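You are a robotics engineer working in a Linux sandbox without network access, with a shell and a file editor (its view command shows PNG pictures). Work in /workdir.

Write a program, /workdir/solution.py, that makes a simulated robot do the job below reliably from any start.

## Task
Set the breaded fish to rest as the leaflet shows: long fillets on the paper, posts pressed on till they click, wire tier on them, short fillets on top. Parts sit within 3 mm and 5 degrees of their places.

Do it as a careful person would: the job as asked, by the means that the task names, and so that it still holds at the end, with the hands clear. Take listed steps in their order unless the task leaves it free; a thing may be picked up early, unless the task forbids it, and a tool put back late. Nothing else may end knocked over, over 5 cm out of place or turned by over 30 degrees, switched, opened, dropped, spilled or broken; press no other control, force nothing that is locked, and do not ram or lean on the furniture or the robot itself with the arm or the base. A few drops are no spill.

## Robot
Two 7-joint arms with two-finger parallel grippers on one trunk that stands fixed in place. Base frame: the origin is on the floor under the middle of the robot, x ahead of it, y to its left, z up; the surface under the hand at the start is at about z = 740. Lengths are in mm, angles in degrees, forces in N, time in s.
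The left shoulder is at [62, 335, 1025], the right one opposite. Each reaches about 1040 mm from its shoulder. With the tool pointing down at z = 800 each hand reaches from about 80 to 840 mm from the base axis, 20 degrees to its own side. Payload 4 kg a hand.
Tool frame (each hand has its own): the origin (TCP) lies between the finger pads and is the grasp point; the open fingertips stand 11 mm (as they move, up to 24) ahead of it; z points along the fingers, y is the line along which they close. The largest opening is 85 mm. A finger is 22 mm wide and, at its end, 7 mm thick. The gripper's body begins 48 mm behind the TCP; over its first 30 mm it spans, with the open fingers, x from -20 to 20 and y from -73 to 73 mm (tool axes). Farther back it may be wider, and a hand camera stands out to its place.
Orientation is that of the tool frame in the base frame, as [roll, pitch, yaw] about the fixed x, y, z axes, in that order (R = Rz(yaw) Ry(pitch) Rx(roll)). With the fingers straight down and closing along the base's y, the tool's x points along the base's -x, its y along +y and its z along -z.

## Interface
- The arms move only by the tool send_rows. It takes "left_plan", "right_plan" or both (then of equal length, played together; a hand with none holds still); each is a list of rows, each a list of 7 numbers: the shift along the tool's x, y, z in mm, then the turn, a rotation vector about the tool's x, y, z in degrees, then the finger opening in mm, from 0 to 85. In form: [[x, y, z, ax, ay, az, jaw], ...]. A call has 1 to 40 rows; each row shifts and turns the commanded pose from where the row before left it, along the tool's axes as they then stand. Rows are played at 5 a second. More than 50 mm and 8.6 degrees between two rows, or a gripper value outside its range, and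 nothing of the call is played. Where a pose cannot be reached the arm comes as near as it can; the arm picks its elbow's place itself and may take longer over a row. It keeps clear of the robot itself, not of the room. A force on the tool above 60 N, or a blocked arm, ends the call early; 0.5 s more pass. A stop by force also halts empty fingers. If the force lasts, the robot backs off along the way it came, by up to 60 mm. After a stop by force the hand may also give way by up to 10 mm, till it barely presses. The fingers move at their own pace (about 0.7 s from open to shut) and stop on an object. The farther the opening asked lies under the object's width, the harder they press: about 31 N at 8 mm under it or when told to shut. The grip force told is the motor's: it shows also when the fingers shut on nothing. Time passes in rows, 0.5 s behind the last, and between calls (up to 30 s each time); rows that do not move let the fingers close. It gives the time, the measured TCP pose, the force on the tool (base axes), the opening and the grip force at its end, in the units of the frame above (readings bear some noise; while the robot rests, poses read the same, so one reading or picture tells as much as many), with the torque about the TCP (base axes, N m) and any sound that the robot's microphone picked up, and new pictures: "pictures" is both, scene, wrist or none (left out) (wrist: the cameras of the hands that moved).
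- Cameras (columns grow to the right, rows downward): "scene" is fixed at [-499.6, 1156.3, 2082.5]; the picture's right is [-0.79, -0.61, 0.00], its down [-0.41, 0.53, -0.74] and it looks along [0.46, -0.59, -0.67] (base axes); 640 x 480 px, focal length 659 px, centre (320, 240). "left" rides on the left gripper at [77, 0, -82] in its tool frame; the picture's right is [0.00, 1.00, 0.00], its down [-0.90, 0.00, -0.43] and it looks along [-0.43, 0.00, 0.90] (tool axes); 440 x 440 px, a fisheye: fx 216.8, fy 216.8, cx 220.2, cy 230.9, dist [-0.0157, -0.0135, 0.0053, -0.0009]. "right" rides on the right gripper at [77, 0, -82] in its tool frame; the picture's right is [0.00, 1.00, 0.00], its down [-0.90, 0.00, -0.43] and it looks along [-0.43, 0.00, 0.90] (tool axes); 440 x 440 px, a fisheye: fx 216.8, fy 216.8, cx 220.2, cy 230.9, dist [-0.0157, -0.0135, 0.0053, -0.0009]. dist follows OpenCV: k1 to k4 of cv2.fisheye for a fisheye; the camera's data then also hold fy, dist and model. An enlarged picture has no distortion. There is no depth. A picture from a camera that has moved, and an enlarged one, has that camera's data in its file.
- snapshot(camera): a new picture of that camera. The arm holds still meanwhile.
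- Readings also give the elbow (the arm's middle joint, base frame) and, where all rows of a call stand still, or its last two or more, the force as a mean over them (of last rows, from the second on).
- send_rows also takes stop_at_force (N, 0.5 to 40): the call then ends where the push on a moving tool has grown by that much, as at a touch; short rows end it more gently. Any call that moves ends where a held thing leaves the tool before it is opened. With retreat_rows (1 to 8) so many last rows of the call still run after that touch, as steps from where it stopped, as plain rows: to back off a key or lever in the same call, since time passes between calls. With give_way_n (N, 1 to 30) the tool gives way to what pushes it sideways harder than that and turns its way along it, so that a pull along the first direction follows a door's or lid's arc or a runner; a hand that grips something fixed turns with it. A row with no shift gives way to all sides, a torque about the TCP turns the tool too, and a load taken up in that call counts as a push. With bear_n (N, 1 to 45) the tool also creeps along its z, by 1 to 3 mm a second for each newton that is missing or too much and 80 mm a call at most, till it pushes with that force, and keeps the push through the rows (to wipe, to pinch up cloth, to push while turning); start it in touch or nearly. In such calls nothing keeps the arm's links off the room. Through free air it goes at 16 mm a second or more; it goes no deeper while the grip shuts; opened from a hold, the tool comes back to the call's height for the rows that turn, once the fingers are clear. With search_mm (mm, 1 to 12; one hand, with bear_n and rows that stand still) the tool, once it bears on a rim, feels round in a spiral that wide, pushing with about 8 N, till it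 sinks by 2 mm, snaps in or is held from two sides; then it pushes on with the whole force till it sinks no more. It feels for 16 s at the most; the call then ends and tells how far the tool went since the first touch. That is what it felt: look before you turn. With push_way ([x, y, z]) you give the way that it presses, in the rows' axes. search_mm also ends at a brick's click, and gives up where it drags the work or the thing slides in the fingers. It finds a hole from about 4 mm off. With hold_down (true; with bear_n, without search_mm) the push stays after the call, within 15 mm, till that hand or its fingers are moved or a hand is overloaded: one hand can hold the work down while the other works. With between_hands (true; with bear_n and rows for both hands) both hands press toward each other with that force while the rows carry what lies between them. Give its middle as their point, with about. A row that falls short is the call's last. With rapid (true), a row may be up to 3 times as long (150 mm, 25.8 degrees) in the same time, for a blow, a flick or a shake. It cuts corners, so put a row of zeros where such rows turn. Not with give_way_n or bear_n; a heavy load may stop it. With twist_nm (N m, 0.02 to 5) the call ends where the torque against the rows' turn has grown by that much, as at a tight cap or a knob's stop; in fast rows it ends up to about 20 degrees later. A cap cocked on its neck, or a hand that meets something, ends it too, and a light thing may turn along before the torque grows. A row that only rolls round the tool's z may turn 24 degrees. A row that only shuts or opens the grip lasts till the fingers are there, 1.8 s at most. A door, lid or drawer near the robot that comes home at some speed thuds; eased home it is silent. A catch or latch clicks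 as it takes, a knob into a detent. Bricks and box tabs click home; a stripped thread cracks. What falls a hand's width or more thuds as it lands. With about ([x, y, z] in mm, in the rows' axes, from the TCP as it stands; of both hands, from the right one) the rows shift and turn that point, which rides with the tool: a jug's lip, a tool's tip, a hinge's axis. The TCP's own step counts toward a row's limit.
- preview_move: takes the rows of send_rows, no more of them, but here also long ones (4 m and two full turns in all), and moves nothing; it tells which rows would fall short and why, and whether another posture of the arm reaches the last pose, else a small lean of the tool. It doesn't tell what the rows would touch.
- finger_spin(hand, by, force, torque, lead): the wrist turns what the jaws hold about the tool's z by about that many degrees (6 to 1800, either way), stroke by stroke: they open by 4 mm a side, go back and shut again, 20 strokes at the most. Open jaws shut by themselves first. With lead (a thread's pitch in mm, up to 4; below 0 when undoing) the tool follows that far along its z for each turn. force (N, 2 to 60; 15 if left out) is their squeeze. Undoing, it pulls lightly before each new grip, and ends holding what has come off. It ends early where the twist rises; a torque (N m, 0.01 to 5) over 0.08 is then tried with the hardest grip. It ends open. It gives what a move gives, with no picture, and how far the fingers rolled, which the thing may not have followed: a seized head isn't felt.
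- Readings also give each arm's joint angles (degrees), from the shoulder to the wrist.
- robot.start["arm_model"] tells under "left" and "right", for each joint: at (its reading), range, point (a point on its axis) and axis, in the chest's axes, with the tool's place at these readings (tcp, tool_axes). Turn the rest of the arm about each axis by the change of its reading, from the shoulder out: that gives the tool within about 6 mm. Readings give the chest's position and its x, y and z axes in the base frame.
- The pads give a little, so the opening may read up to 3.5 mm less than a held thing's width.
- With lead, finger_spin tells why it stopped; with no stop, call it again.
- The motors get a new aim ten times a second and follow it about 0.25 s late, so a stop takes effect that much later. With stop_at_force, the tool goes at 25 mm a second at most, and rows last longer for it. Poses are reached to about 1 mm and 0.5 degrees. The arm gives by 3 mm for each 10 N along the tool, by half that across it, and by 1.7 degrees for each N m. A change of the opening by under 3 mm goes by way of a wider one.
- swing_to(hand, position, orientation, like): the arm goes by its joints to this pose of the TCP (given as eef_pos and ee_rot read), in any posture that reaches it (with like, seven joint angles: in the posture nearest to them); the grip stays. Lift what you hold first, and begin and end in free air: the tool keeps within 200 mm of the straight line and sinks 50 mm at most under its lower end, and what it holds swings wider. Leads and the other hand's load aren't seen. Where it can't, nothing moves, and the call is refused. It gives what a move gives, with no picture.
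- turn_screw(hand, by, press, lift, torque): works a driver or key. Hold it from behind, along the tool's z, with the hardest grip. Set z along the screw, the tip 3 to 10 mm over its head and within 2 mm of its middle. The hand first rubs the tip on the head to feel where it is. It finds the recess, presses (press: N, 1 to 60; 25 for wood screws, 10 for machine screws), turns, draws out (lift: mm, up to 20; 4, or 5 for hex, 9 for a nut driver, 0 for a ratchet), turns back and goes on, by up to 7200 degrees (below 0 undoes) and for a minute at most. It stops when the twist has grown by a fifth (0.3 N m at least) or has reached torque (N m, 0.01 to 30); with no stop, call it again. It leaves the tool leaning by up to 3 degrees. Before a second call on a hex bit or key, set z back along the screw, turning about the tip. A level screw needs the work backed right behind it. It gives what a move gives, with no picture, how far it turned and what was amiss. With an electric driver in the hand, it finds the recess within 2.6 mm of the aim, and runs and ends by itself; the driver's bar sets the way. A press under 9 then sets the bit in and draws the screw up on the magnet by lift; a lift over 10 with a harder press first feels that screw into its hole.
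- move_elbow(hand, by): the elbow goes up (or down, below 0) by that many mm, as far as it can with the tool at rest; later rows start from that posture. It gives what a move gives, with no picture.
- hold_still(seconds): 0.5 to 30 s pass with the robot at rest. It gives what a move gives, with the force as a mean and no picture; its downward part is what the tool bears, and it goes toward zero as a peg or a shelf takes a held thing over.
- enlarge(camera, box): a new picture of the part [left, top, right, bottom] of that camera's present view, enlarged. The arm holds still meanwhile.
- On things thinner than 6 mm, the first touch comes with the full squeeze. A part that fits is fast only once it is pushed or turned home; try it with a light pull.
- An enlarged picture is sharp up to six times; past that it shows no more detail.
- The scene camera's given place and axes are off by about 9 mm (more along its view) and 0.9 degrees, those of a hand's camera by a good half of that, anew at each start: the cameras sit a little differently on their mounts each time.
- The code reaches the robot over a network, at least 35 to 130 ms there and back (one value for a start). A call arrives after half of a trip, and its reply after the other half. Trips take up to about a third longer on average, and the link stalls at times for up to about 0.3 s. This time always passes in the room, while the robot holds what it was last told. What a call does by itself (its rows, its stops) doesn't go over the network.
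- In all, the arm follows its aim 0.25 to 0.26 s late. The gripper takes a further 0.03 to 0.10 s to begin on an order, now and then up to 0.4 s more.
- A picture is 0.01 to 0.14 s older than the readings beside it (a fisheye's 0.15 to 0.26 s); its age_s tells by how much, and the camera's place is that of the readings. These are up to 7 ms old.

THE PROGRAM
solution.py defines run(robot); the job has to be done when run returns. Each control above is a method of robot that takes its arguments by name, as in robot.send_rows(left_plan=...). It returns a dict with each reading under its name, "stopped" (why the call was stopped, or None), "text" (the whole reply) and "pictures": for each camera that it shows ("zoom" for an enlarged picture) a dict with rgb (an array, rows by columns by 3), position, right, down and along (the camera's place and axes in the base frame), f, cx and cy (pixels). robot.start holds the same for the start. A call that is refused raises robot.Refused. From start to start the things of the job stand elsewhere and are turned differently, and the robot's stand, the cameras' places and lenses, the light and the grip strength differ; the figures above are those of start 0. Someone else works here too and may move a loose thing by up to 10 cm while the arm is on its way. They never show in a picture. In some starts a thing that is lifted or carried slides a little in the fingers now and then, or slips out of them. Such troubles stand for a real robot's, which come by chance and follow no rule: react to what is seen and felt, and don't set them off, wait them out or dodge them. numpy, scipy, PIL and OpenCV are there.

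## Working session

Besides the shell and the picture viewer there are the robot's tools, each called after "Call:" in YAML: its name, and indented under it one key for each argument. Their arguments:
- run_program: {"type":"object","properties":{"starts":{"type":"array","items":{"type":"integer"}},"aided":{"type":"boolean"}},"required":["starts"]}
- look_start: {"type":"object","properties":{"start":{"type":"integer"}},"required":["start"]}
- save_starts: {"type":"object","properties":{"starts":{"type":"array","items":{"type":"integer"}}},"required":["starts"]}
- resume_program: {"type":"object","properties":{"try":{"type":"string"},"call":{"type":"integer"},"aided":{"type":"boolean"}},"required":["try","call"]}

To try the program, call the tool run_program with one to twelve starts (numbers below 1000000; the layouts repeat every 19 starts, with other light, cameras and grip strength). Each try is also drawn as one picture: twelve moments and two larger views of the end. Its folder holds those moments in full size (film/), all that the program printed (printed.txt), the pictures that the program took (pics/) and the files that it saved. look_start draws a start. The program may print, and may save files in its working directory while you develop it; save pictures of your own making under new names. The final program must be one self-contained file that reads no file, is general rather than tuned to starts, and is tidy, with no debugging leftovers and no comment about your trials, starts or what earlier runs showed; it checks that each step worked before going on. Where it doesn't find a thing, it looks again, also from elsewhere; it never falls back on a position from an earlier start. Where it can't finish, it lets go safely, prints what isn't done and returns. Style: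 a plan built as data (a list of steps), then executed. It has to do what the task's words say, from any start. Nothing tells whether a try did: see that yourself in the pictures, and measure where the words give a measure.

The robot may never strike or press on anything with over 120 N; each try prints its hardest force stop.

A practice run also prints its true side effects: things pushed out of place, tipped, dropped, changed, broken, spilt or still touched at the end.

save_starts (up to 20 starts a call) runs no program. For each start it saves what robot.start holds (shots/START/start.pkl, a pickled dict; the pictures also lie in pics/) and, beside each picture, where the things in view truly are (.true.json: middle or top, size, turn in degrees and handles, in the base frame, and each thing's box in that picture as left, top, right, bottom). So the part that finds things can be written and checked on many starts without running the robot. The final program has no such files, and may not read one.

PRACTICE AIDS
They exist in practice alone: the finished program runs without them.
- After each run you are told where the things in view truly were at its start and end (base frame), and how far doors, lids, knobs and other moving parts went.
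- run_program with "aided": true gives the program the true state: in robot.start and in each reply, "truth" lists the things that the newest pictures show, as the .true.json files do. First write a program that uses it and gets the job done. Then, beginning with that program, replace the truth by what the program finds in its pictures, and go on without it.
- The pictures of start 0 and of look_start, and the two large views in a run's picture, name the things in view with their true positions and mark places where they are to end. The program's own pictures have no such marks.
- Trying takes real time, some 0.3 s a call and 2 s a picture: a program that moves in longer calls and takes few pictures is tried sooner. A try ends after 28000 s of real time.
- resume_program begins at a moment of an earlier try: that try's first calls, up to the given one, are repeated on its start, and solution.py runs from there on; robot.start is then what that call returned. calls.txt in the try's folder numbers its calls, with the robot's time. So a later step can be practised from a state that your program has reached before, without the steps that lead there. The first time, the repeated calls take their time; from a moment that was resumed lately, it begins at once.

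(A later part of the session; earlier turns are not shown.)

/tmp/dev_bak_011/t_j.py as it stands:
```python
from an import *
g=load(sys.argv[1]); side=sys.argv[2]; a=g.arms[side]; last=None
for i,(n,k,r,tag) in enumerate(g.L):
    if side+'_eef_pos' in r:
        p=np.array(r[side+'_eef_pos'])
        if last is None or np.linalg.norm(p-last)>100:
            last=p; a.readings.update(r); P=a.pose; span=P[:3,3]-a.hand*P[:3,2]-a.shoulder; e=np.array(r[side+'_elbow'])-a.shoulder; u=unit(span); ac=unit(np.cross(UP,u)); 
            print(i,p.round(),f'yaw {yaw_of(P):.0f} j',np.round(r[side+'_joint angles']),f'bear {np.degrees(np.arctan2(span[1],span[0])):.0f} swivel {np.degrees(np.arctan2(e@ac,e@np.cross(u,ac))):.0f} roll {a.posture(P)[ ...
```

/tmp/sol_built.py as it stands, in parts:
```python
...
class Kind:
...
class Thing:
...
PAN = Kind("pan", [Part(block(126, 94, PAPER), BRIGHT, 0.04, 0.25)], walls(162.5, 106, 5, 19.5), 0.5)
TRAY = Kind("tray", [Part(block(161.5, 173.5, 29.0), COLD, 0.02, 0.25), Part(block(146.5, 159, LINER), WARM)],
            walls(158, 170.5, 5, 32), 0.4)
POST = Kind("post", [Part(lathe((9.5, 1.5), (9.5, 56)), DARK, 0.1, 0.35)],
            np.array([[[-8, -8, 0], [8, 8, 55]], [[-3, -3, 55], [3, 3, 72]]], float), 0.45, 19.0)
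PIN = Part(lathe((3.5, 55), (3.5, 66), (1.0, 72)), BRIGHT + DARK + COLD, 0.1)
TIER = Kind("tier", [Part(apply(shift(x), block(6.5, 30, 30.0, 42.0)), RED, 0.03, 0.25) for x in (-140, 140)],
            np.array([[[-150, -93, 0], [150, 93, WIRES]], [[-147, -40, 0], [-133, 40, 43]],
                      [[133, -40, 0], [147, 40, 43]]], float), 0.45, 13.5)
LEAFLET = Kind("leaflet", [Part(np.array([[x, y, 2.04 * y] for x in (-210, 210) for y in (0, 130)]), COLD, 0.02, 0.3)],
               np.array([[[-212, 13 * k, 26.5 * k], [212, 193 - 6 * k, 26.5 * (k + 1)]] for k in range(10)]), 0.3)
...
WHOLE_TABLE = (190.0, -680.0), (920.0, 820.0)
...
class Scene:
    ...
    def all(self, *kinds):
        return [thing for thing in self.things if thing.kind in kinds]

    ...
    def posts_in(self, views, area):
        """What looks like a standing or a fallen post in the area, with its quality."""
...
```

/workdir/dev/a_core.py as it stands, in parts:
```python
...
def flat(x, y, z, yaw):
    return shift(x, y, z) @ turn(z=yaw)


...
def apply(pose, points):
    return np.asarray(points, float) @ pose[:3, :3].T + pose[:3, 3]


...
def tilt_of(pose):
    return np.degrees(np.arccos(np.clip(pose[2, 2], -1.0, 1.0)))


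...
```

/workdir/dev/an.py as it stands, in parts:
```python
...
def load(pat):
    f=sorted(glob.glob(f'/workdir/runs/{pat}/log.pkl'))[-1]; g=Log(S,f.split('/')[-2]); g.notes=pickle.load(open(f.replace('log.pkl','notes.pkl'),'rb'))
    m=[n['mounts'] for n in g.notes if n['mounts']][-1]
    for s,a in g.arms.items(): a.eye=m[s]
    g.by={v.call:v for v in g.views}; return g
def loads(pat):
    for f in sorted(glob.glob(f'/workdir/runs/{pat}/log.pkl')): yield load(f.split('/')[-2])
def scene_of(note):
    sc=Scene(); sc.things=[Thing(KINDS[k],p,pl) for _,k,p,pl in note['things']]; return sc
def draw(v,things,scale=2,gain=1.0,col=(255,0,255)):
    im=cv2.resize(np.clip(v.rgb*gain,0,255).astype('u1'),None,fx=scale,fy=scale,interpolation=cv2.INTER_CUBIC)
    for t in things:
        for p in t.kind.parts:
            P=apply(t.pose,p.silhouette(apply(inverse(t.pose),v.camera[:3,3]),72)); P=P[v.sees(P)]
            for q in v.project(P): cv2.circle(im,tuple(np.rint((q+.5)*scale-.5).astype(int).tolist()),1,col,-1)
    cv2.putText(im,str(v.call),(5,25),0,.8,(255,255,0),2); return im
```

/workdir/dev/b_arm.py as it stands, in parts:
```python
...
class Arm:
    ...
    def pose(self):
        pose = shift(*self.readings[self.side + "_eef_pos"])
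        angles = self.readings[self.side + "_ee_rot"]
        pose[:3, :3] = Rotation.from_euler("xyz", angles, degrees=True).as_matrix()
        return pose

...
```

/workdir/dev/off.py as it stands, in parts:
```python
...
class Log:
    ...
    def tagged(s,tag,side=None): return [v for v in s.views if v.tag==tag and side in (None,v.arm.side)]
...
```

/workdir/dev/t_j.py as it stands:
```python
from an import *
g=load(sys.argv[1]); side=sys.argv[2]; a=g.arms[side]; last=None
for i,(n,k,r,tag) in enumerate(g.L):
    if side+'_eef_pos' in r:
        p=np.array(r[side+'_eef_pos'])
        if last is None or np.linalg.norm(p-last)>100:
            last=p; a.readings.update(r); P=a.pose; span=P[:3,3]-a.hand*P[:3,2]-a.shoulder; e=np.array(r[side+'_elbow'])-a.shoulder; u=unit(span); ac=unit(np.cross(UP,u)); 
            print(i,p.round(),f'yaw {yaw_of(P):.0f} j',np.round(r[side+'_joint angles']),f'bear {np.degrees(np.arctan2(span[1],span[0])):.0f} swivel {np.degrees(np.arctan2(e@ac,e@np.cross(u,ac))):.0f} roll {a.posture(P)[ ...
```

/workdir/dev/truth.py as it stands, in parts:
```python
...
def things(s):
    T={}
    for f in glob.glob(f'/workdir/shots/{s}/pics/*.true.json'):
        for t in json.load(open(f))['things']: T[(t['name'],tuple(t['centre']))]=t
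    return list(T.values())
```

```bash
cd /workdir/dev; export OMP_NUM_THREADS=1 OPENBLAS_NUM_THREADS=1; timeout 300 python3 show.py '012_start51' notes 170 275 | cut -c1-150; echo; timeout 300 python3 show.py '012_start38' notes 130 400 | cut -c1-170
```

```text
173 t314 push_home [] -> True
176 t319 let_go [1] -> 
176 t319 press_post [1] -> True
176 t319 choose post at [377. 359. 747.] left jaw 48.0 lean 0 cost 3.1 
178  watch post moved [-0.1 -0.3  0. ] 0.0 err [ 0.6  0.4 -1. ] 
180  watch post moved [-0.4  0.1  0. ] 0.0 err [ 0.2  0.5 -1. ] 
185 t332 take [] -> True
187  see_load post load [ 0.7  0.  45.7] err [-0.1 -2.5  4. ] 
187  check_pan err [ 0.6 -0.   0.5] 0.5 calls (187, 187)
193 t347 push_home [] -> True
196 t352 let_go [2] -> 
196 t352 press_post [2] -> True
196 t352 choose post at [535. 288. 739.] left jaw 48.0 lean 0 cost 2.3 
198  watch post moved [ 0.1 -0.7  0. ] 0.0 err [ 0.4 -0.9 -0.6] 
200  watch post moved [-0.3  0.8  0. ] 0.0 err [ 0.1 -0.1 -0.6] 
205 t365 take [] -> True
207  see_load post load [ 1.3  0.  47.3] err [ 0.7 -0.8  2.4] 
207  check_pan err [ 0.7 -0.1  0.5] 0.5 calls (207, 207)
213 t379 push_home [] -> True
216 t384 let_go [3] -> 
216 t384 press_post [3] -> True
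216 t384 choose tier at [578. 555. 747.] left jaw 40.0 lean 0 cost -8.3 
218  watch tier moved [-0.2  1.7 -0. ] -0.2 err [-0.3  0.8 -0.5] -0.0
220  watch tier moved [ 0.2 -0.6  0. ] -0.3 err [-0.1  0.2 -0.5] -0.3
225 t399 take [] -> True
229 t410 side_views ['right'] -> raised Trouble('the right arm fell short of its goal')
229 t410 seat_tier [] -> raised Trouble('the right arm fell short of its goal')
235 t428 let_go [] -> 
237 t431 recover [] -> 
237 t431 choose tier at [575. 553. 744.] left jaw 40.0 lean 0 cost -8.3 
239  watch tier moved [-0.4 -1.7  0. ] -0.4 err [ 0.9  0.9 -3.6] -0.5
241  watch tier moved [-0.1 -0.1  0. ] -0.5 err [ 0.8  0.9 -3.6] -1.0
246 t442 take [] -> True
250 t454 side_views ['right'] -> raised Trouble('the right arm fell short of its goal')
250 t454 seat_tier [] -> raised Trouble('the right arm fell short of its goal')
256 t471 let_go [] -> 
258 t474 recover [] -> 
258 t474 choose tier at [579. 553. 745.] left jaw 40.0 lean 0 cost -8.2 
260  watch tier moved [ 0.  -0.7  0. ] -0.2 err [ 0.9  1.3 -2.3] -0.7 tilt 0/1
262  watch tier moved [0.2 0.2 0. ] -0.4 err [ 1.1  1.5 -2.3] -1.1 tilt 0/1
267 t486 take [] -> True
271 t497 side_views ['right'] -> raised Trouble('the right arm fell short of its goal')
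271 t497 seat_tier [] -> raised Trouble('the right arm fell short of its goal')

130  watch long fillet moved [-0.5  0.5  0. ] 0.1 err [-0.  -0.7  0.5] 1.5
135 t264 take [] -> True
137  see_load long fillet load [-1.9 -0.3 24.5] err [-0.1 -0.9 -0.4] 0.7
137  check_pan err [-0.3  0.1  0.5] 0.1 calls (137, 137)
139  see_load long fillet load [-1.9 -0.2 24.5] err [ 0.7 -1.  -0.1] 1.1
145 t282 let_go [3] -> 
147  watch long fillet moved [0.  0.3 0. ] -0.0 err [ 0.1 -0.1 -0.5] 1.1
147  lay_fillet ['long fillet', 3] -> True
147  make_room [] -> True
147  choose post at [611. 198. 739.] left jaw 48.0 lean 0 cost 0.6 
150  watch post moved [-0.3  0.4  0. ] 0.0 err [-0.4 -0.4 -1.2] 
152  watch post moved [-0.1 -0.1  0. ] 0.0 err [-0.5 -0.5 -1.2] 
157 t305 take [] -> True
159  see_load post load [ 0.3 -0.  46.8] err [ 0.2 -1.   1.7] 
159  check_pan err [-0.4  0.   0.5] 0.0 calls (159, 159)
165 t319 push_home [] -> True
168 t324 let_go [0] -> 
168 t324 press_post [0] -> True
168 t324 choose post at [333. 161. 739.] right jaw 48.0 lean 0 cost 0.6 
171  watch post moved [-0.1 -0.   0. ] 0.0 err [ 0.   0.3 -0.7] 
173  watch post moved [0.2 0.2 0. ] 0.0 err [ 0.2  0.5 -0.7] 
178 t343 take [] -> True
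180  see_load post load [-0.4  0.  47.1] err [0.3 0.  0. ] 
180  check_pan err [-0.4  0.1  0.5] 0.0 calls (180, 180)
186 t357 push_home [] -> True
189 t362 let_go [1] -> 
189 t362 press_post [1] -> True
189 t362 choose post at [264. 334. 738.] left jaw 48.0 lean 12 cost 7.1 
192  watch post moved [-0.4 -0.4  0. ] 0.0 err [-0.  -0.  -1.9] 
198  side_views ['left'] -> 
198  watch post moved [ 0.3 -0.   0.4] 0.0 err [ 0.3 -0.  -1.5] 
204 t393 take [] -> True
206  see_load post load [ 9.4  0.  42.6] err [1.7 0.7 1.8] 
206  check_pan err [-0.3 -0.   0.5] -0.0 calls (206, 206)
212 t410 push_home [] -> True
214 t414 let_go [2] -> 
214 t414 press_post [2] -> True
214 t414 choose post at [741. 814. 743.] left jaw 48.0 lean 32 cost 15.0 
220  side_views ['left'] -> 
220  watch post moved [-131.9   -0.9    0. ] 0.0 err [ 60.9 617.9  -4. ] 
220  take [] -> False
220  press_post [3] -> False
220  choose post at [609. 813. 743.] left jaw 48.0 lean 12 cost 11.3 
226  side_views ['left'] -> 
226  watch post moved [128.7 170.4  20.3] -99.7 err [183.4 755.3  -6.7]  tilt 0/69
226  take [] -> False
226  press_post [3] -> False
226  choose ['post', 3] -> raised Lost('the hands cannot get at a post')
226  press_post [3] -> raised Lost('the hands cannot get at a post')
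226  recover [] -> 
248  take_stock [('pa', 465, 55), ('tr', 460, -299), ('le', 711, 122), ('lo', 465, 146), ('lo', 464, 84), ('lo', 465, 25), ('lo', 466, -35), ('po', 548, 195), ('po', 382,
248  find_parts [] -> True
248  choose post at [738. 809. 743.] left jaw 48.0 lean 32 cost 15.0 
254  side_views ['left'] -> 
254  watch raised Lost('a post is not where it was')
254  take [] -> raised Lost('a post is not where it was')
254  press_post [3] -> raised Lost('a post is not where it was')
254  recover [] -> 
276  take_stock [('pa', 465, 55), ('tr', 460, -299), ('le', 711, 122), ('lo', 465, 146), ('lo', 464, 84), ('lo', 465, 25), ('lo', 466, -35), ('po', 548, 195), ('po', 382,
276  find_parts [] -> True
276  choose post at [738. 809. 743.] left jaw 48.0 lean 32 cost 15.0 
282  side_views ['left'] -> 
282  watch raised Lost('a post is not where it was')
282  take [] -> raised Lost('a post is not where it was')
282  press_post [3] -> raised Lost('a post is not where it was')
282  recover [] -> 
305  take_stock [('pa', 465, 55), ('tr', 460, -299), ('le', 711, 122), ('lo', 465, 146), ('lo', 464, 84), ('lo', 465, 25), ('lo', 466, -35), ('po', 548, 195), ('po', 382,
305  find_parts [] -> True
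305  choose post at [284. -49. 743.] right jaw 48.0 lean 0 cost 1.0 
309  watch post moved [-2.   0.3  0. ] 0.0 err [0.1 2.1 3. ] 
311  watch post moved [0.6 0.4 0. ] 0.0 err [0.7 2.5 3. ] 
316 t668 take [] -> True
318  see_load post load [-0.9  0.  46.7] err [-0.6 -0.1 -0.9] 
318  check_pan err [-0.2 -0.1  0.5] 0.0 calls (318, 318)
324 t682 push_home [] -> True
327 t686 let_go [3] -> 
327 t686 press_post [3] -> True
327 t686 choose tier at [490. 742. 748.] left jaw 40.0 lean 15 cost -4.5 
334  side_views ['left'] -> 
334  watch tier moved [ 1.3  6.  -4.5] -2.3 err [-279.    -1.5   -4. ] 179.1
340  side_views ['left'] -> 
340  watch tier moved [-0.   0.8  1.2] -0.3 err [-278.8   -2.4   -2.8] 178.8
345 t724 take [] -> raised Lost('the fingers did not close on a tier')
345 t724 seat_tier [] -> raised Lost('the fingers did not close on a tier')
347 t728 recover [] -> 
370  take_stock [('pa', 465, 55), ('tr', 460, -299), ('le', 711, 122), ('lo', 464, 146), ('lo', 464, 84), ('lo', 465, 25), ('lo', 466, -35), ('po', 548, 195), ('po', 382,
370  find_parts [] -> True
370  choose tier at [491. 742. 748.] left jaw 40.0 lean 15 cost -4.5 
377  side_views ['left'] -> 
377  watch tier moved [ 0.8 -1.7 -4.2] 0.4 err [-279.2    4.4   -3.7] -178.3 tilt 0/1
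383  side_views ['left'] -> 
383  watch tier moved [-0.3 -0.8 -0.2] 0.5 err [-279.7    5.9   -3.9] -177.8 tilt 0/2
388 t802 take [] -> raised Lost('the fingers did not close on a tier')
388 t802 seat_tier [] -> raised Lost('the fingers did not close on a tier')
390 t805 recover [] -> 
```

```bash
cd /workdir/dev && export OMP_NUM_THREADS=1 OPENBLAS_NUM_THREADS=1; ls -l --time-style=full-iso ../runs/012_*/ | cut -c30-; timeout 300 python3 show.py '012_start51' calls 221 237 | cut -c1-420; timeout 300 python3 t_j.py '012_start51' right | sed -n '1,60p' | cut -c1-130 | tail -32; cat > t_s1.py <<'E'
from show import *
g=load('012_start38')
n=[n for n in g.notes if n['name']=='take_stock'][0]; sc=scene_of(n)
V=g.tagged('find_fixtures')
mont_=[draw(v,sc.things,1) for v in V]
cv2.imwrite('../my/a.png',np.vstack([np.hstack(mont_[:5]),np.hstack(mont_[5:10])])[...,::-1])
sc.things=sc.all(PAN,TRAY,LEAFLET)
for t,q in sc.posts_in(V,WHOLE_TABLE): print(t.pose[:3,3].round(),round(tilt_of(t.pose)),round(q,2))
E
timeout 300 python3 t_s1.py
```

```text
1399 1970-01-01 00:00:00.000000000 +0000 calls.txt
4096 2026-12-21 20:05:15.183653710 +0000 film
1027 1970-01-01 00:00:00.000000000 +0000 film.png
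4084 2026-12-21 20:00:04.871635264 +0000 log.pkl
2828 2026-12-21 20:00:04.903635266 +0000 notes.pkl
6384 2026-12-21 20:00:02.184434015 +0000 pics
 658 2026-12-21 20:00:04.907635267 +0000 printed.txt
4163 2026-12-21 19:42:29.240280676 +0000 solution.py



8312 1970-01-01 00:00:00.000000000 +0000 calls.txt
4096 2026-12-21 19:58:39.563630193 +0000 film
6677 1970-01-01 00:00:00.000000000 +0000 film.png
9294 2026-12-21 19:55:27.495618776 +0000 log.pkl
6547 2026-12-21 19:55:27.507618777 +0000 notes.pkl
4096 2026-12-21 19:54:49.892023750 +0000 pics
 754 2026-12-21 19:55:27.507618777 +0000 printed.txt
4163 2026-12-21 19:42:19.415571931 +0000 solution.py
221 send l 3 {} [692.4, 474.4, 830.4] [-179.6, 0.1, 55.9] F [0.1, 0.4, -0.1] w 40.0
222 send l 3 {} [691.6, 474.3, 820.8] [-179.2, -0.3, 55.4] F [-0.2, 0.1, -0.6] w 40.0
223 send l 8 {'stop_at_force': 5.0} [691.9, 472.5, 788.8] [-179.2, -0.2, 55.4] F [0.3, 0.9, 0.1] w 40.0
224 send l 1 {} [691.8, 472.3, 789.1] [-179.3, -0.2, 55.5] F [-1.0, -0.2, 0.2] w 12.6
225 send l 7 {} [693.8, 473.0, 813.1] [-179.3, -0.2, 55.4] F [0.4, -0.2, -3.3] w 12.6
226 send l 25 {} [599.2, 139.0, 899.1] [-177.5, -0.4, 90.4] F [-0.6, 0.5, -3.3] w 12.6
227 send r 20 {} [321.4, 89.8, 989.1] [-179.3, -9.3, 86.2] F [0.3, 0.9, 0.5] w 85.4
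228 send r 6 {} [321.3, 89.8, 989.1] [-179.3, -9.4, 86.1] F [0.5, 0.4, 1.1] w 85.4
229 send r 6 {} [321.3, 89.8, 989.1] [-179.3, -9.4, 86.1] F [0.1, -0.2, 0.5] w 85.4
230 send l 6 {} [600.1, 138.2, 923.2] [-177.4, -0.4, 90.4] F [-0.4, 0.4, -3.5] w 12.6
231 send r 20 {} [384.1, -468.0, 937.4] [-179.8, 0.1, 0.1] F [0.1, 0.4, -0.1] w 85.4
232 send l 24 {} [692.1, 472.6, 814.9] [-176.6, -0.2, 55.8] F [-0.1, -0.6, -1.8] w 13.0
233 send l 15 {'stop_at_force': 4.0} [692.2, 472.3, 789.0] [-176.6, -0.1, 55.8] F [0.3, 0.7, -2.4] w 13.0 stopped in row 9 (left hand): the force on the tool changed by as much as was asked; the commanded pose now lies on the row's line, as far along as the tool got
234 send l 1 {} [691.0, 472.1, 789.2] [-176.4, 0.0, 55.3] F [0.5, -0.3, -0.5] w 34.1
235 send l 8 {} [690.4, 471.0, 838.9] [-176.4, 0.0, 55.3] F [-0.8, 0.0, 0.2] w 34.1
236 send l 1 {} [690.4, 471.0, 838.7] [-176.4, 0.0, 55.3] F [0.5, -0.5, -0.6] w 42.4
237 send l 6 {} [690.4, 472.2, 872.0] [-176.4, 0.0, 55.3] F [-1.7, 0.2, 0.3] w 42.4
29 [456.  21. 937.] yaw 91 j [  41.   30.   11.   90.  -22.   55. -110.] bear 35 swivel 5 roll -116
31 [490. 129. 939.] yaw 160 j [ 50.  48.   3.  54.   2.  77. -68.] bear 49 swivel 0 roll -70
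39 [ 386. -469.  939.] yaw 180 j [-21.  14.   3. 112.  -1.  54.  24.] bear -22 swivel 0 roll 22
52 [ 568. -352.  886.] yaw -176 j [-4. 36. -2. 87.  1. 57.  6.] bear -2 swivel -2 roll 6
58 [ 570. -351.  776.] yaw -175 j [-4. 46. -2. 92.  2. 42.  6.] bear -2 swivel -2 roll 7
61 [548. 142. 869.] yaw -90 j [ 38.  62. -20.  38.  18.  81.  40.] bear 44 swivel -20 roll 46
73 [ 574. -282.  885.] yaw 179 j [ 5. 37.  0. 86. -0. 58. -6.] bear 6 swivel -0 roll -7
79 [ 575. -282.  776.] yaw 180 j [ 5. 46.  0. 91. -0. 43. -5.] bear 6 swivel -1 roll -6
82 [492. 143. 865.] yaw 91 j [  57.   55.   23.   54.  -19.   74. -127.] bear 48 swivel 18 roll -138
94 [ 575. -146.  886.] yaw -177 j [ 20.  40.   0.  78.   0.  62. -17.] bear 20 swivel -1 roll -18
100 [ 574. -146.  777.] yaw -176 j [ 19.  49.  -0.  84.   0.  47. -16.] bear 20 swivel -1 roll -16
103 [430. 140. 870.] yaw 91 j [  63.   49.   24.   67.  -19.   68. -129.] bear 52 swivel 17 roll -141
115 [612. -35. 886.] yaw -10 j [ 14.  56. -37.  56.  31.  77. 126.] bear 29 swivel -33 roll 142
122 [614. -37. 766.] yaw -9 j [ 14.  64. -34.  62.  34.  64. 124.] bear 28 swivel -31 roll 143
125 [368. 138. 868.] yaw -89 j [ 47.  44. -18.  76.  14.  61.  24.] bear 57 swivel -14 roll 34
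137 [ 388. -471.  938.] yaw -180 j [-14.  14.  12. 112.  -4.  54.  28.] bear -23 swivel 2 roll 23
227 [321.  90. 989.] yaw -94 j [ 38.  25. -25.  89.   6.  60.  24.] bear 55 swivel -13 roll 34
231 [ 384. -468.  937.] yaw -180 j [-15.  14.  10. 113.  -3.  54.  27.] bear -22 swivel 3 roll 23
248 [319.  97. 989.] yaw -93 j [ 37.  26. -27.  88.   8.  60.  23.] bear 56 swivel -14 roll 34
252 [ 385. -469.  942.] yaw -180 j [-16.  13.   9. 112.  -2.  54.  26.] bear -22 swivel 2 roll 22
269 [320. 100. 993.] yaw -93 j [ 37.  26. -28.  87.   8.  62.  22.] bear 56 swivel -15 roll 34
273 [ 385. -469.  936.] yaw -180 j [-17.  14.   8. 113.  -3.  53.  26.] bear -23 swivel 3 roll 23
291 [320. 103. 991.] yaw -92 j [ 37.  26. -28.  87.   8.  61.  23.] bear 56 swivel -15 roll 35
295 [ 386. -469.  942.] yaw -180 j [-17.  13.   8. 112.  -2.  54.  26.] bear -22 swivel 2 roll 23
312 [319. 106. 994.] yaw -92 j [ 37.  27. -29.  86.   9.  62.  22.] bear 56 swivel -15 roll 35
316 [ 385. -471.  942.] yaw -180 j [-18.  13.   7. 112.  -2.  54.  26.] bear -23 swivel 1 roll 23
333 [320. 111. 991.] yaw -91 j [ 36.  28. -31.  85.  11.  62.  21.] bear 57 swivel -17 roll 35
337 [ 381. -470.  943.] yaw 180 j [-20.  13.   5. 113.  -2.  54.  26.] bear -23 swivel 1 roll 23
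355 [317. 116. 990.] yaw -91 j [ 37.  28. -31.  85.  11.  62.  21.] bear 57 swivel -17 roll 35
359 [ 387. -471.  940.] yaw -180 j [-20.  14.   5. 112.  -2.  54.  26.] bear -23 swivel 1 roll 23
376 [318. 119. 995.] yaw -90 j [ 37.  28. -31.  84.  11.  62.  22.] bear 57 swivel -18 roll 36
380 [ 385. -468.  941.] yaw 180 j [-19.  14.   5. 112.  -2.  54.  25.] bear -22 swivel 1 roll 22
[248. -72. 752.] 75 0.41
[249. 213. 764.] 90 0.1
[231. 418. 734.] 91 0.19
[333. 161. 739.] 0 0.73
[611. 198. 739.] 0 0.68
[264. 334. 738.] 0 0.48
[741. 814. 743.] 0 0.53
```

View /workdir/my/a.png

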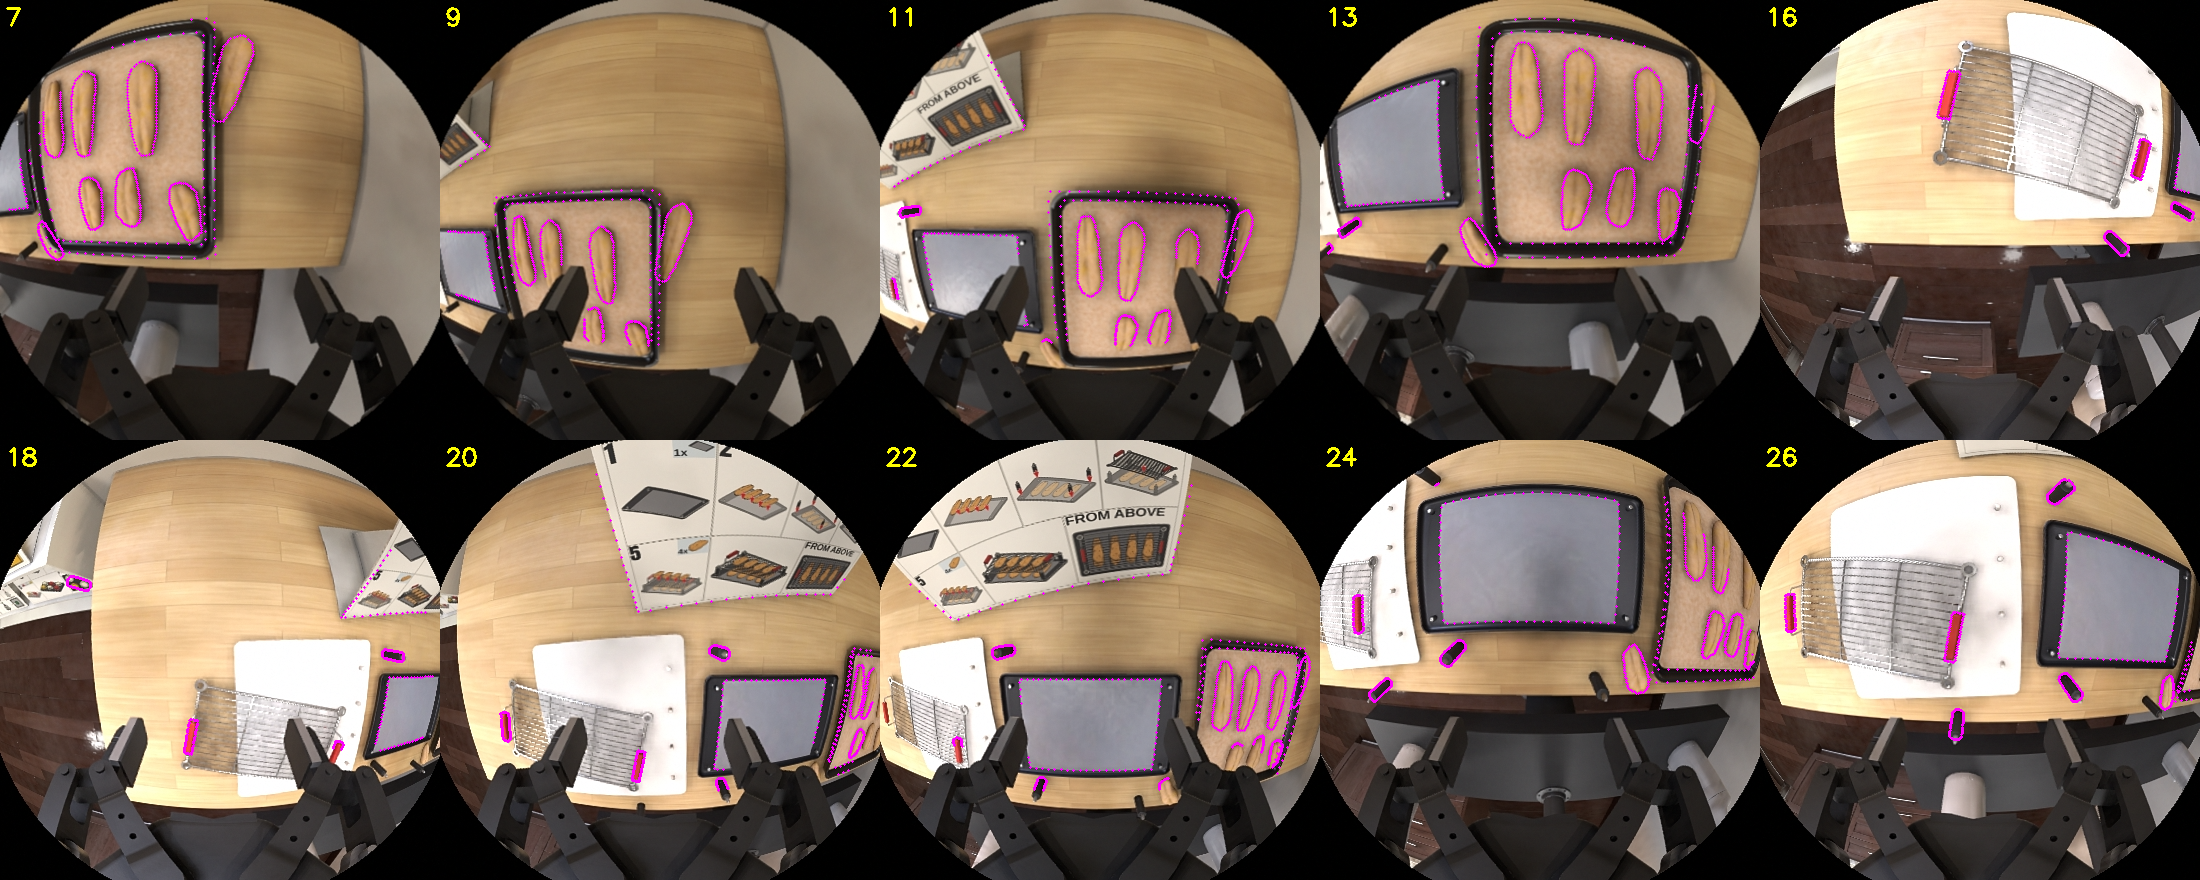

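```bash
cd /workdir/dev && export OMP_NUM_THREADS=1 OPENBLAS_NUM_THREADS=1; cat > t_s2.py <<'E'
from show import *
for w in ('post','long','short','tier','pan','tray','leaflet'):
    P=np.array([t['centre'] for s in range(19) for t in things(s) if w in t['name']]); print(w,P.min(0),P.max(0))
g=load('012_start51')
def chain(a,r):
    a.readings.update(r); P=a.pose; pts=[a.shoulder,np.array(r[a.side+'_elbow']),P[:3,3]-a.hand*P[:3,2],P[:3,3]]
    return np.concatenate([np.linspace(p,q,12) for p,q in zip(pts,pts[1:])]),apply(P,[85,0,-100])
for c in (229,250,271,293,335,378):
    (A,ca),(B,cb)=(chain(g.arms[s],g.L[c][2]) for s in ('left','right')); D=np.linalg.norm(A[:,None]-B,axis=2); print(c,D.min().round(),np.unravel_index(D.argmin(),D.shape),np.linalg.norm(A-cb,axis=1).min().round(),g.arms['left'].hand)
print(g.L[229][2]['text'][-600:])
ims=[]
for g in loads('012*'):
  for n in g.notes:
    if n['name']=='see_load' and n['held'] and n['held'][1]=='post':
        c=n['calls'][1]; K=Kind('x',[POST.parts[0],PIN],POST.boxes,0); L=n['held'][2]
        ims.append(draw(g.by[c],[Thing(K,g.by[c].tool@L)],4,1.6)[620:1460,720:1040])
cv2.imwrite('../my/a.png',np.hstack(ims[:7])[...,::-1])
E
timeout 300 python3 t_s2.py;  timeout 300 python3 show.py '012_start51' calls 186 195 | cut -c1-300;
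```

```text
post [264. -51. 762.] [809. 426. 784.]
long [ 408. -495.  750.] [690. -36. 762.]
short [ 298. -548.  750.] [656. 127. 762.]
tier [440. 379. 769.] [759. 615. 769.]
pan [428.   0. 750.] [642. 155. 750.]
tray [ 460. -350.  756.] [ 610. -200.  756.]
leaflet [787.  -7. 873.] [806. 218. 873.]
229 120.0 (np.int64(13), np.int64(23)) 164.0 309.50003231017604
250 120.0 (np.int64(11), np.int64(23)) 158.0 309.50003231017604
271 121.0 (np.int64(13), np.int64(23)) 158.0 309.50003231017604
293 118.0 (np.int64(13), np.int64(23)) 154.0 309.50003231017604
335 112.0 (np.int64(13), np.int64(23)) 155.0 309.50003231017604
378 120.0 (np.int64(13), np.int64(23)) 147.0 309.50003231017604
 1314.3]
right_eef_pos: [321.3, 89.8, 989.1]
right_ee_rot: [-179.3, -9.4, 86.1]
right_ft_force: [0.1, -0.2, 0.5]
right_wrist_torque: [0.02, -0.04, 0.0]
right_grip_width: 85.4
right_finger_force: 0.1
right_joint angles: [37.4, 24.8, -25.2, 89.0, 6.4, 60.2, 23.4]
right_elbow: [204.6, -229.1, 1408.8]
right hand out of reach, approached as far as the arm can: row 1 (row 1: the arm would meet the other arm; short by 6.0 mm and 1.0 degrees)
right joints allow a turn about the tool's z of: [0.0, -190.0]
chest position: [0.0, 0.2, 1024.8]
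chest axes: [[1.0, 0.0, 0.0], [0.0, 1.0, 0.0], [0.0, 0.0, 1.0]]
186 send l 19 {} [428.8, 122.9, 890.7] [-179.9, 0.3, -89.6] F [0.9, -0.7, 0.4] w 18.8
187 snapshot left
188 send l 14 {} [319.1, 56.3, 825.3] [-179.9, 0.3, -89.6] F [0.8, 0.6, -0.4] w 18.8
189 send l 2 {} [319.5, 55.9, 817.3] [-179.9, 0.4, -89.6] F [-0.1, 0.3, -0.1] w 18.8
190 send l 2 {} [318.8, 56.7, 814.5] [-179.9, 0.4, -89.6] F [0.1, -0.6, 0.4] w 18.8
191 send l 2 {} [319.1, 56.4, 811.3] [-179.9, 0.3, -89.6] F [-0.9, 0.2, -0.3] w 18.8
192 send l 7 {'stop_at_force': 4.0} [319.6, 54.6, 797.3] [-179.9, 0.3, -89.6] F [-0.4, 0.5, 0.3] w 18.8 stopped in row 6 (left hand): the force on the tool changed by as much as was asked; the commanded pose now lies on the row's line, as far along as the tool got
193 send l 4 {'bear_n': 18.0} [319.3, 54.4, 795.9] [-179.8, 0.2, -89.2] F [-2.4, 1.3, 18.9] w 18.8 heard: snap
194 send l 1 {} [319.3, 54.4, 795.8] [-179.8, 0.2, -89.1] F [0.0, -0.3, 0.3] w 39.5
195 send l 8 {} [319.0, 55.1, 837.8] [-179.8, 0.2, -89.1] F [0.3, -0.3, 0.6] w 39.5
```

View /workdir/my/a.png

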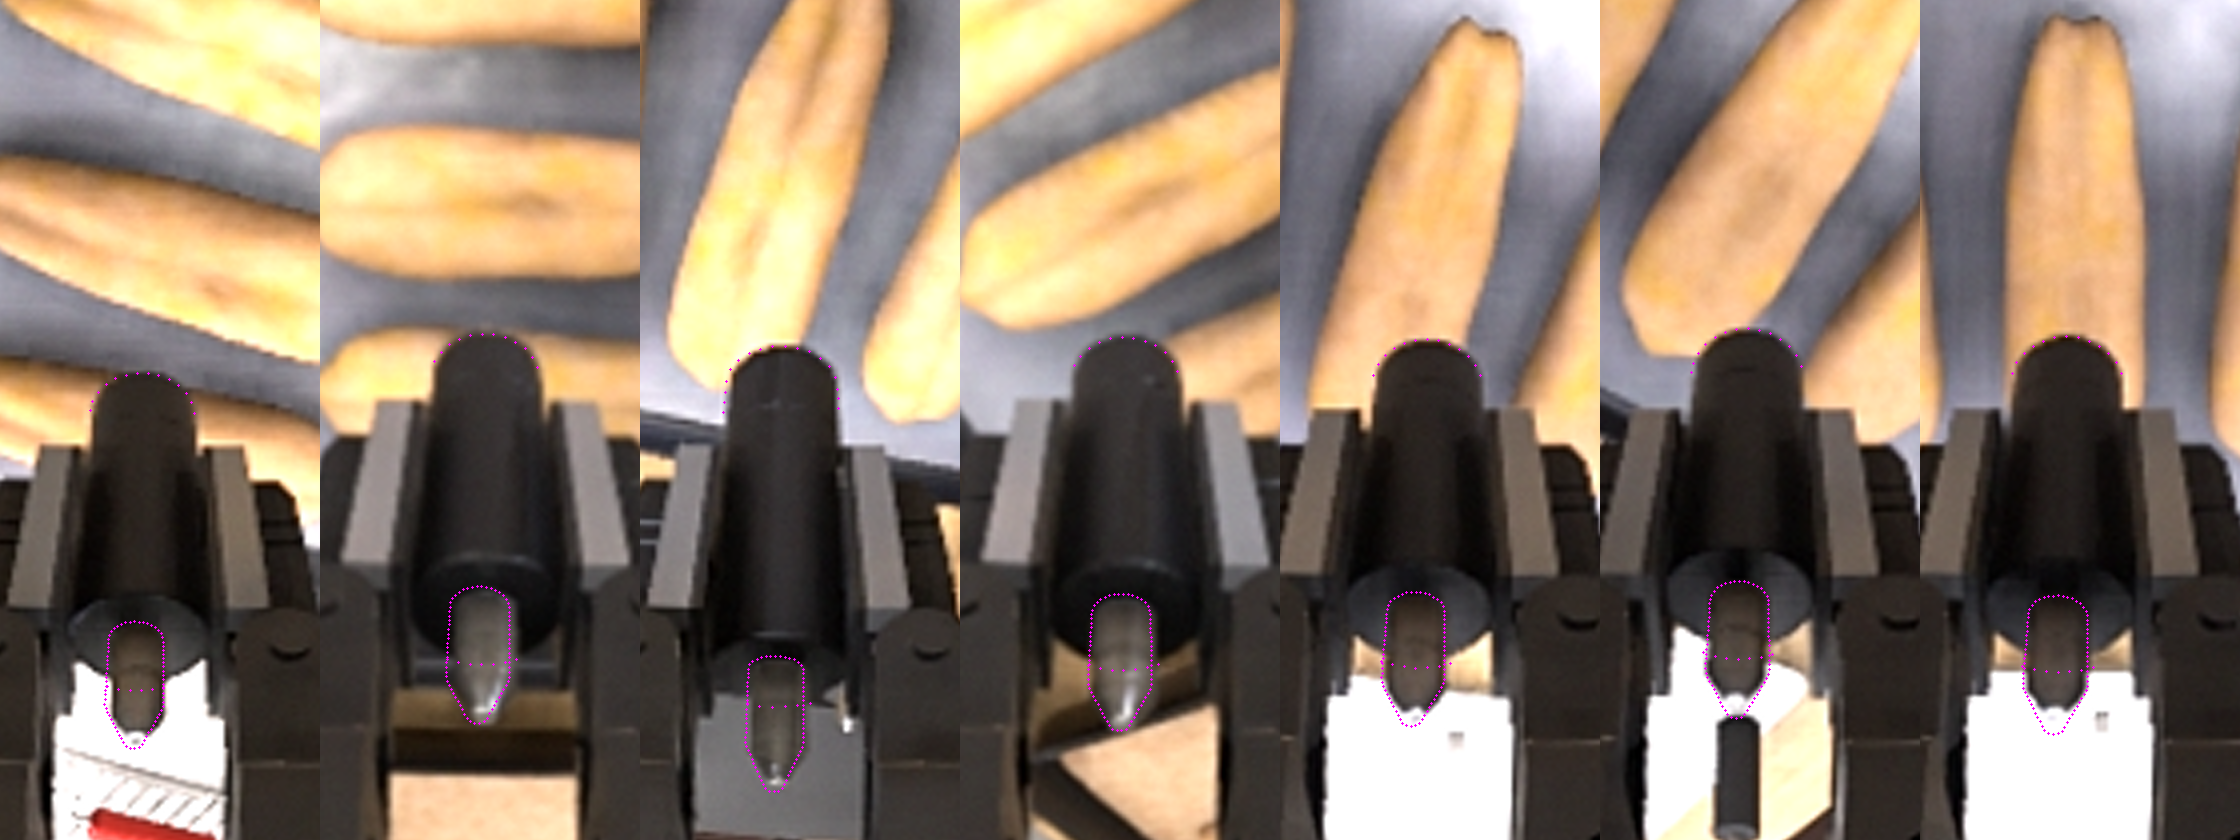

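```bash
cd /workdir/dev && export OMP_NUM_THREADS=1 OPENBLAS_NUM_THREADS=1; cat > t_s3.py <<'E'
from show import *
g=load('012_start51'); T=Thing(TIER,flat(577,554,747.5,146))
a=[draw(g.by[c],[T],2) for c in (218,220)]
g=load('012_start38'); T=Thing(TIER,flat(440,467,747.5,79))
cs=[v.call for v in g.views if 327<v.call<=340]; print(cs)
a+=[draw(g.by[c],[T],2) for c in cs[:4]]
cv2.imwrite('../my/a.png',np.vstack([np.hstack(a[:3]),np.hstack(a[3:6])])[...,::-1])
print([t for t in things(0) if 'tier' in t['name']])
E
timeout 300 python3 t_s3.py
```

```text
[330, 332, 334, 336, 338, 340]
[{'name': 'upper wire tier', 'centre': [440.0, 467.0, 769.0], 'size': [301.0, 187.0, 43.0], 'yaw': 79.0, 'tilt': 0, 'foot_top_z': [748.0, 791.0], 'box': [320, 78, 437, 204]}]
```

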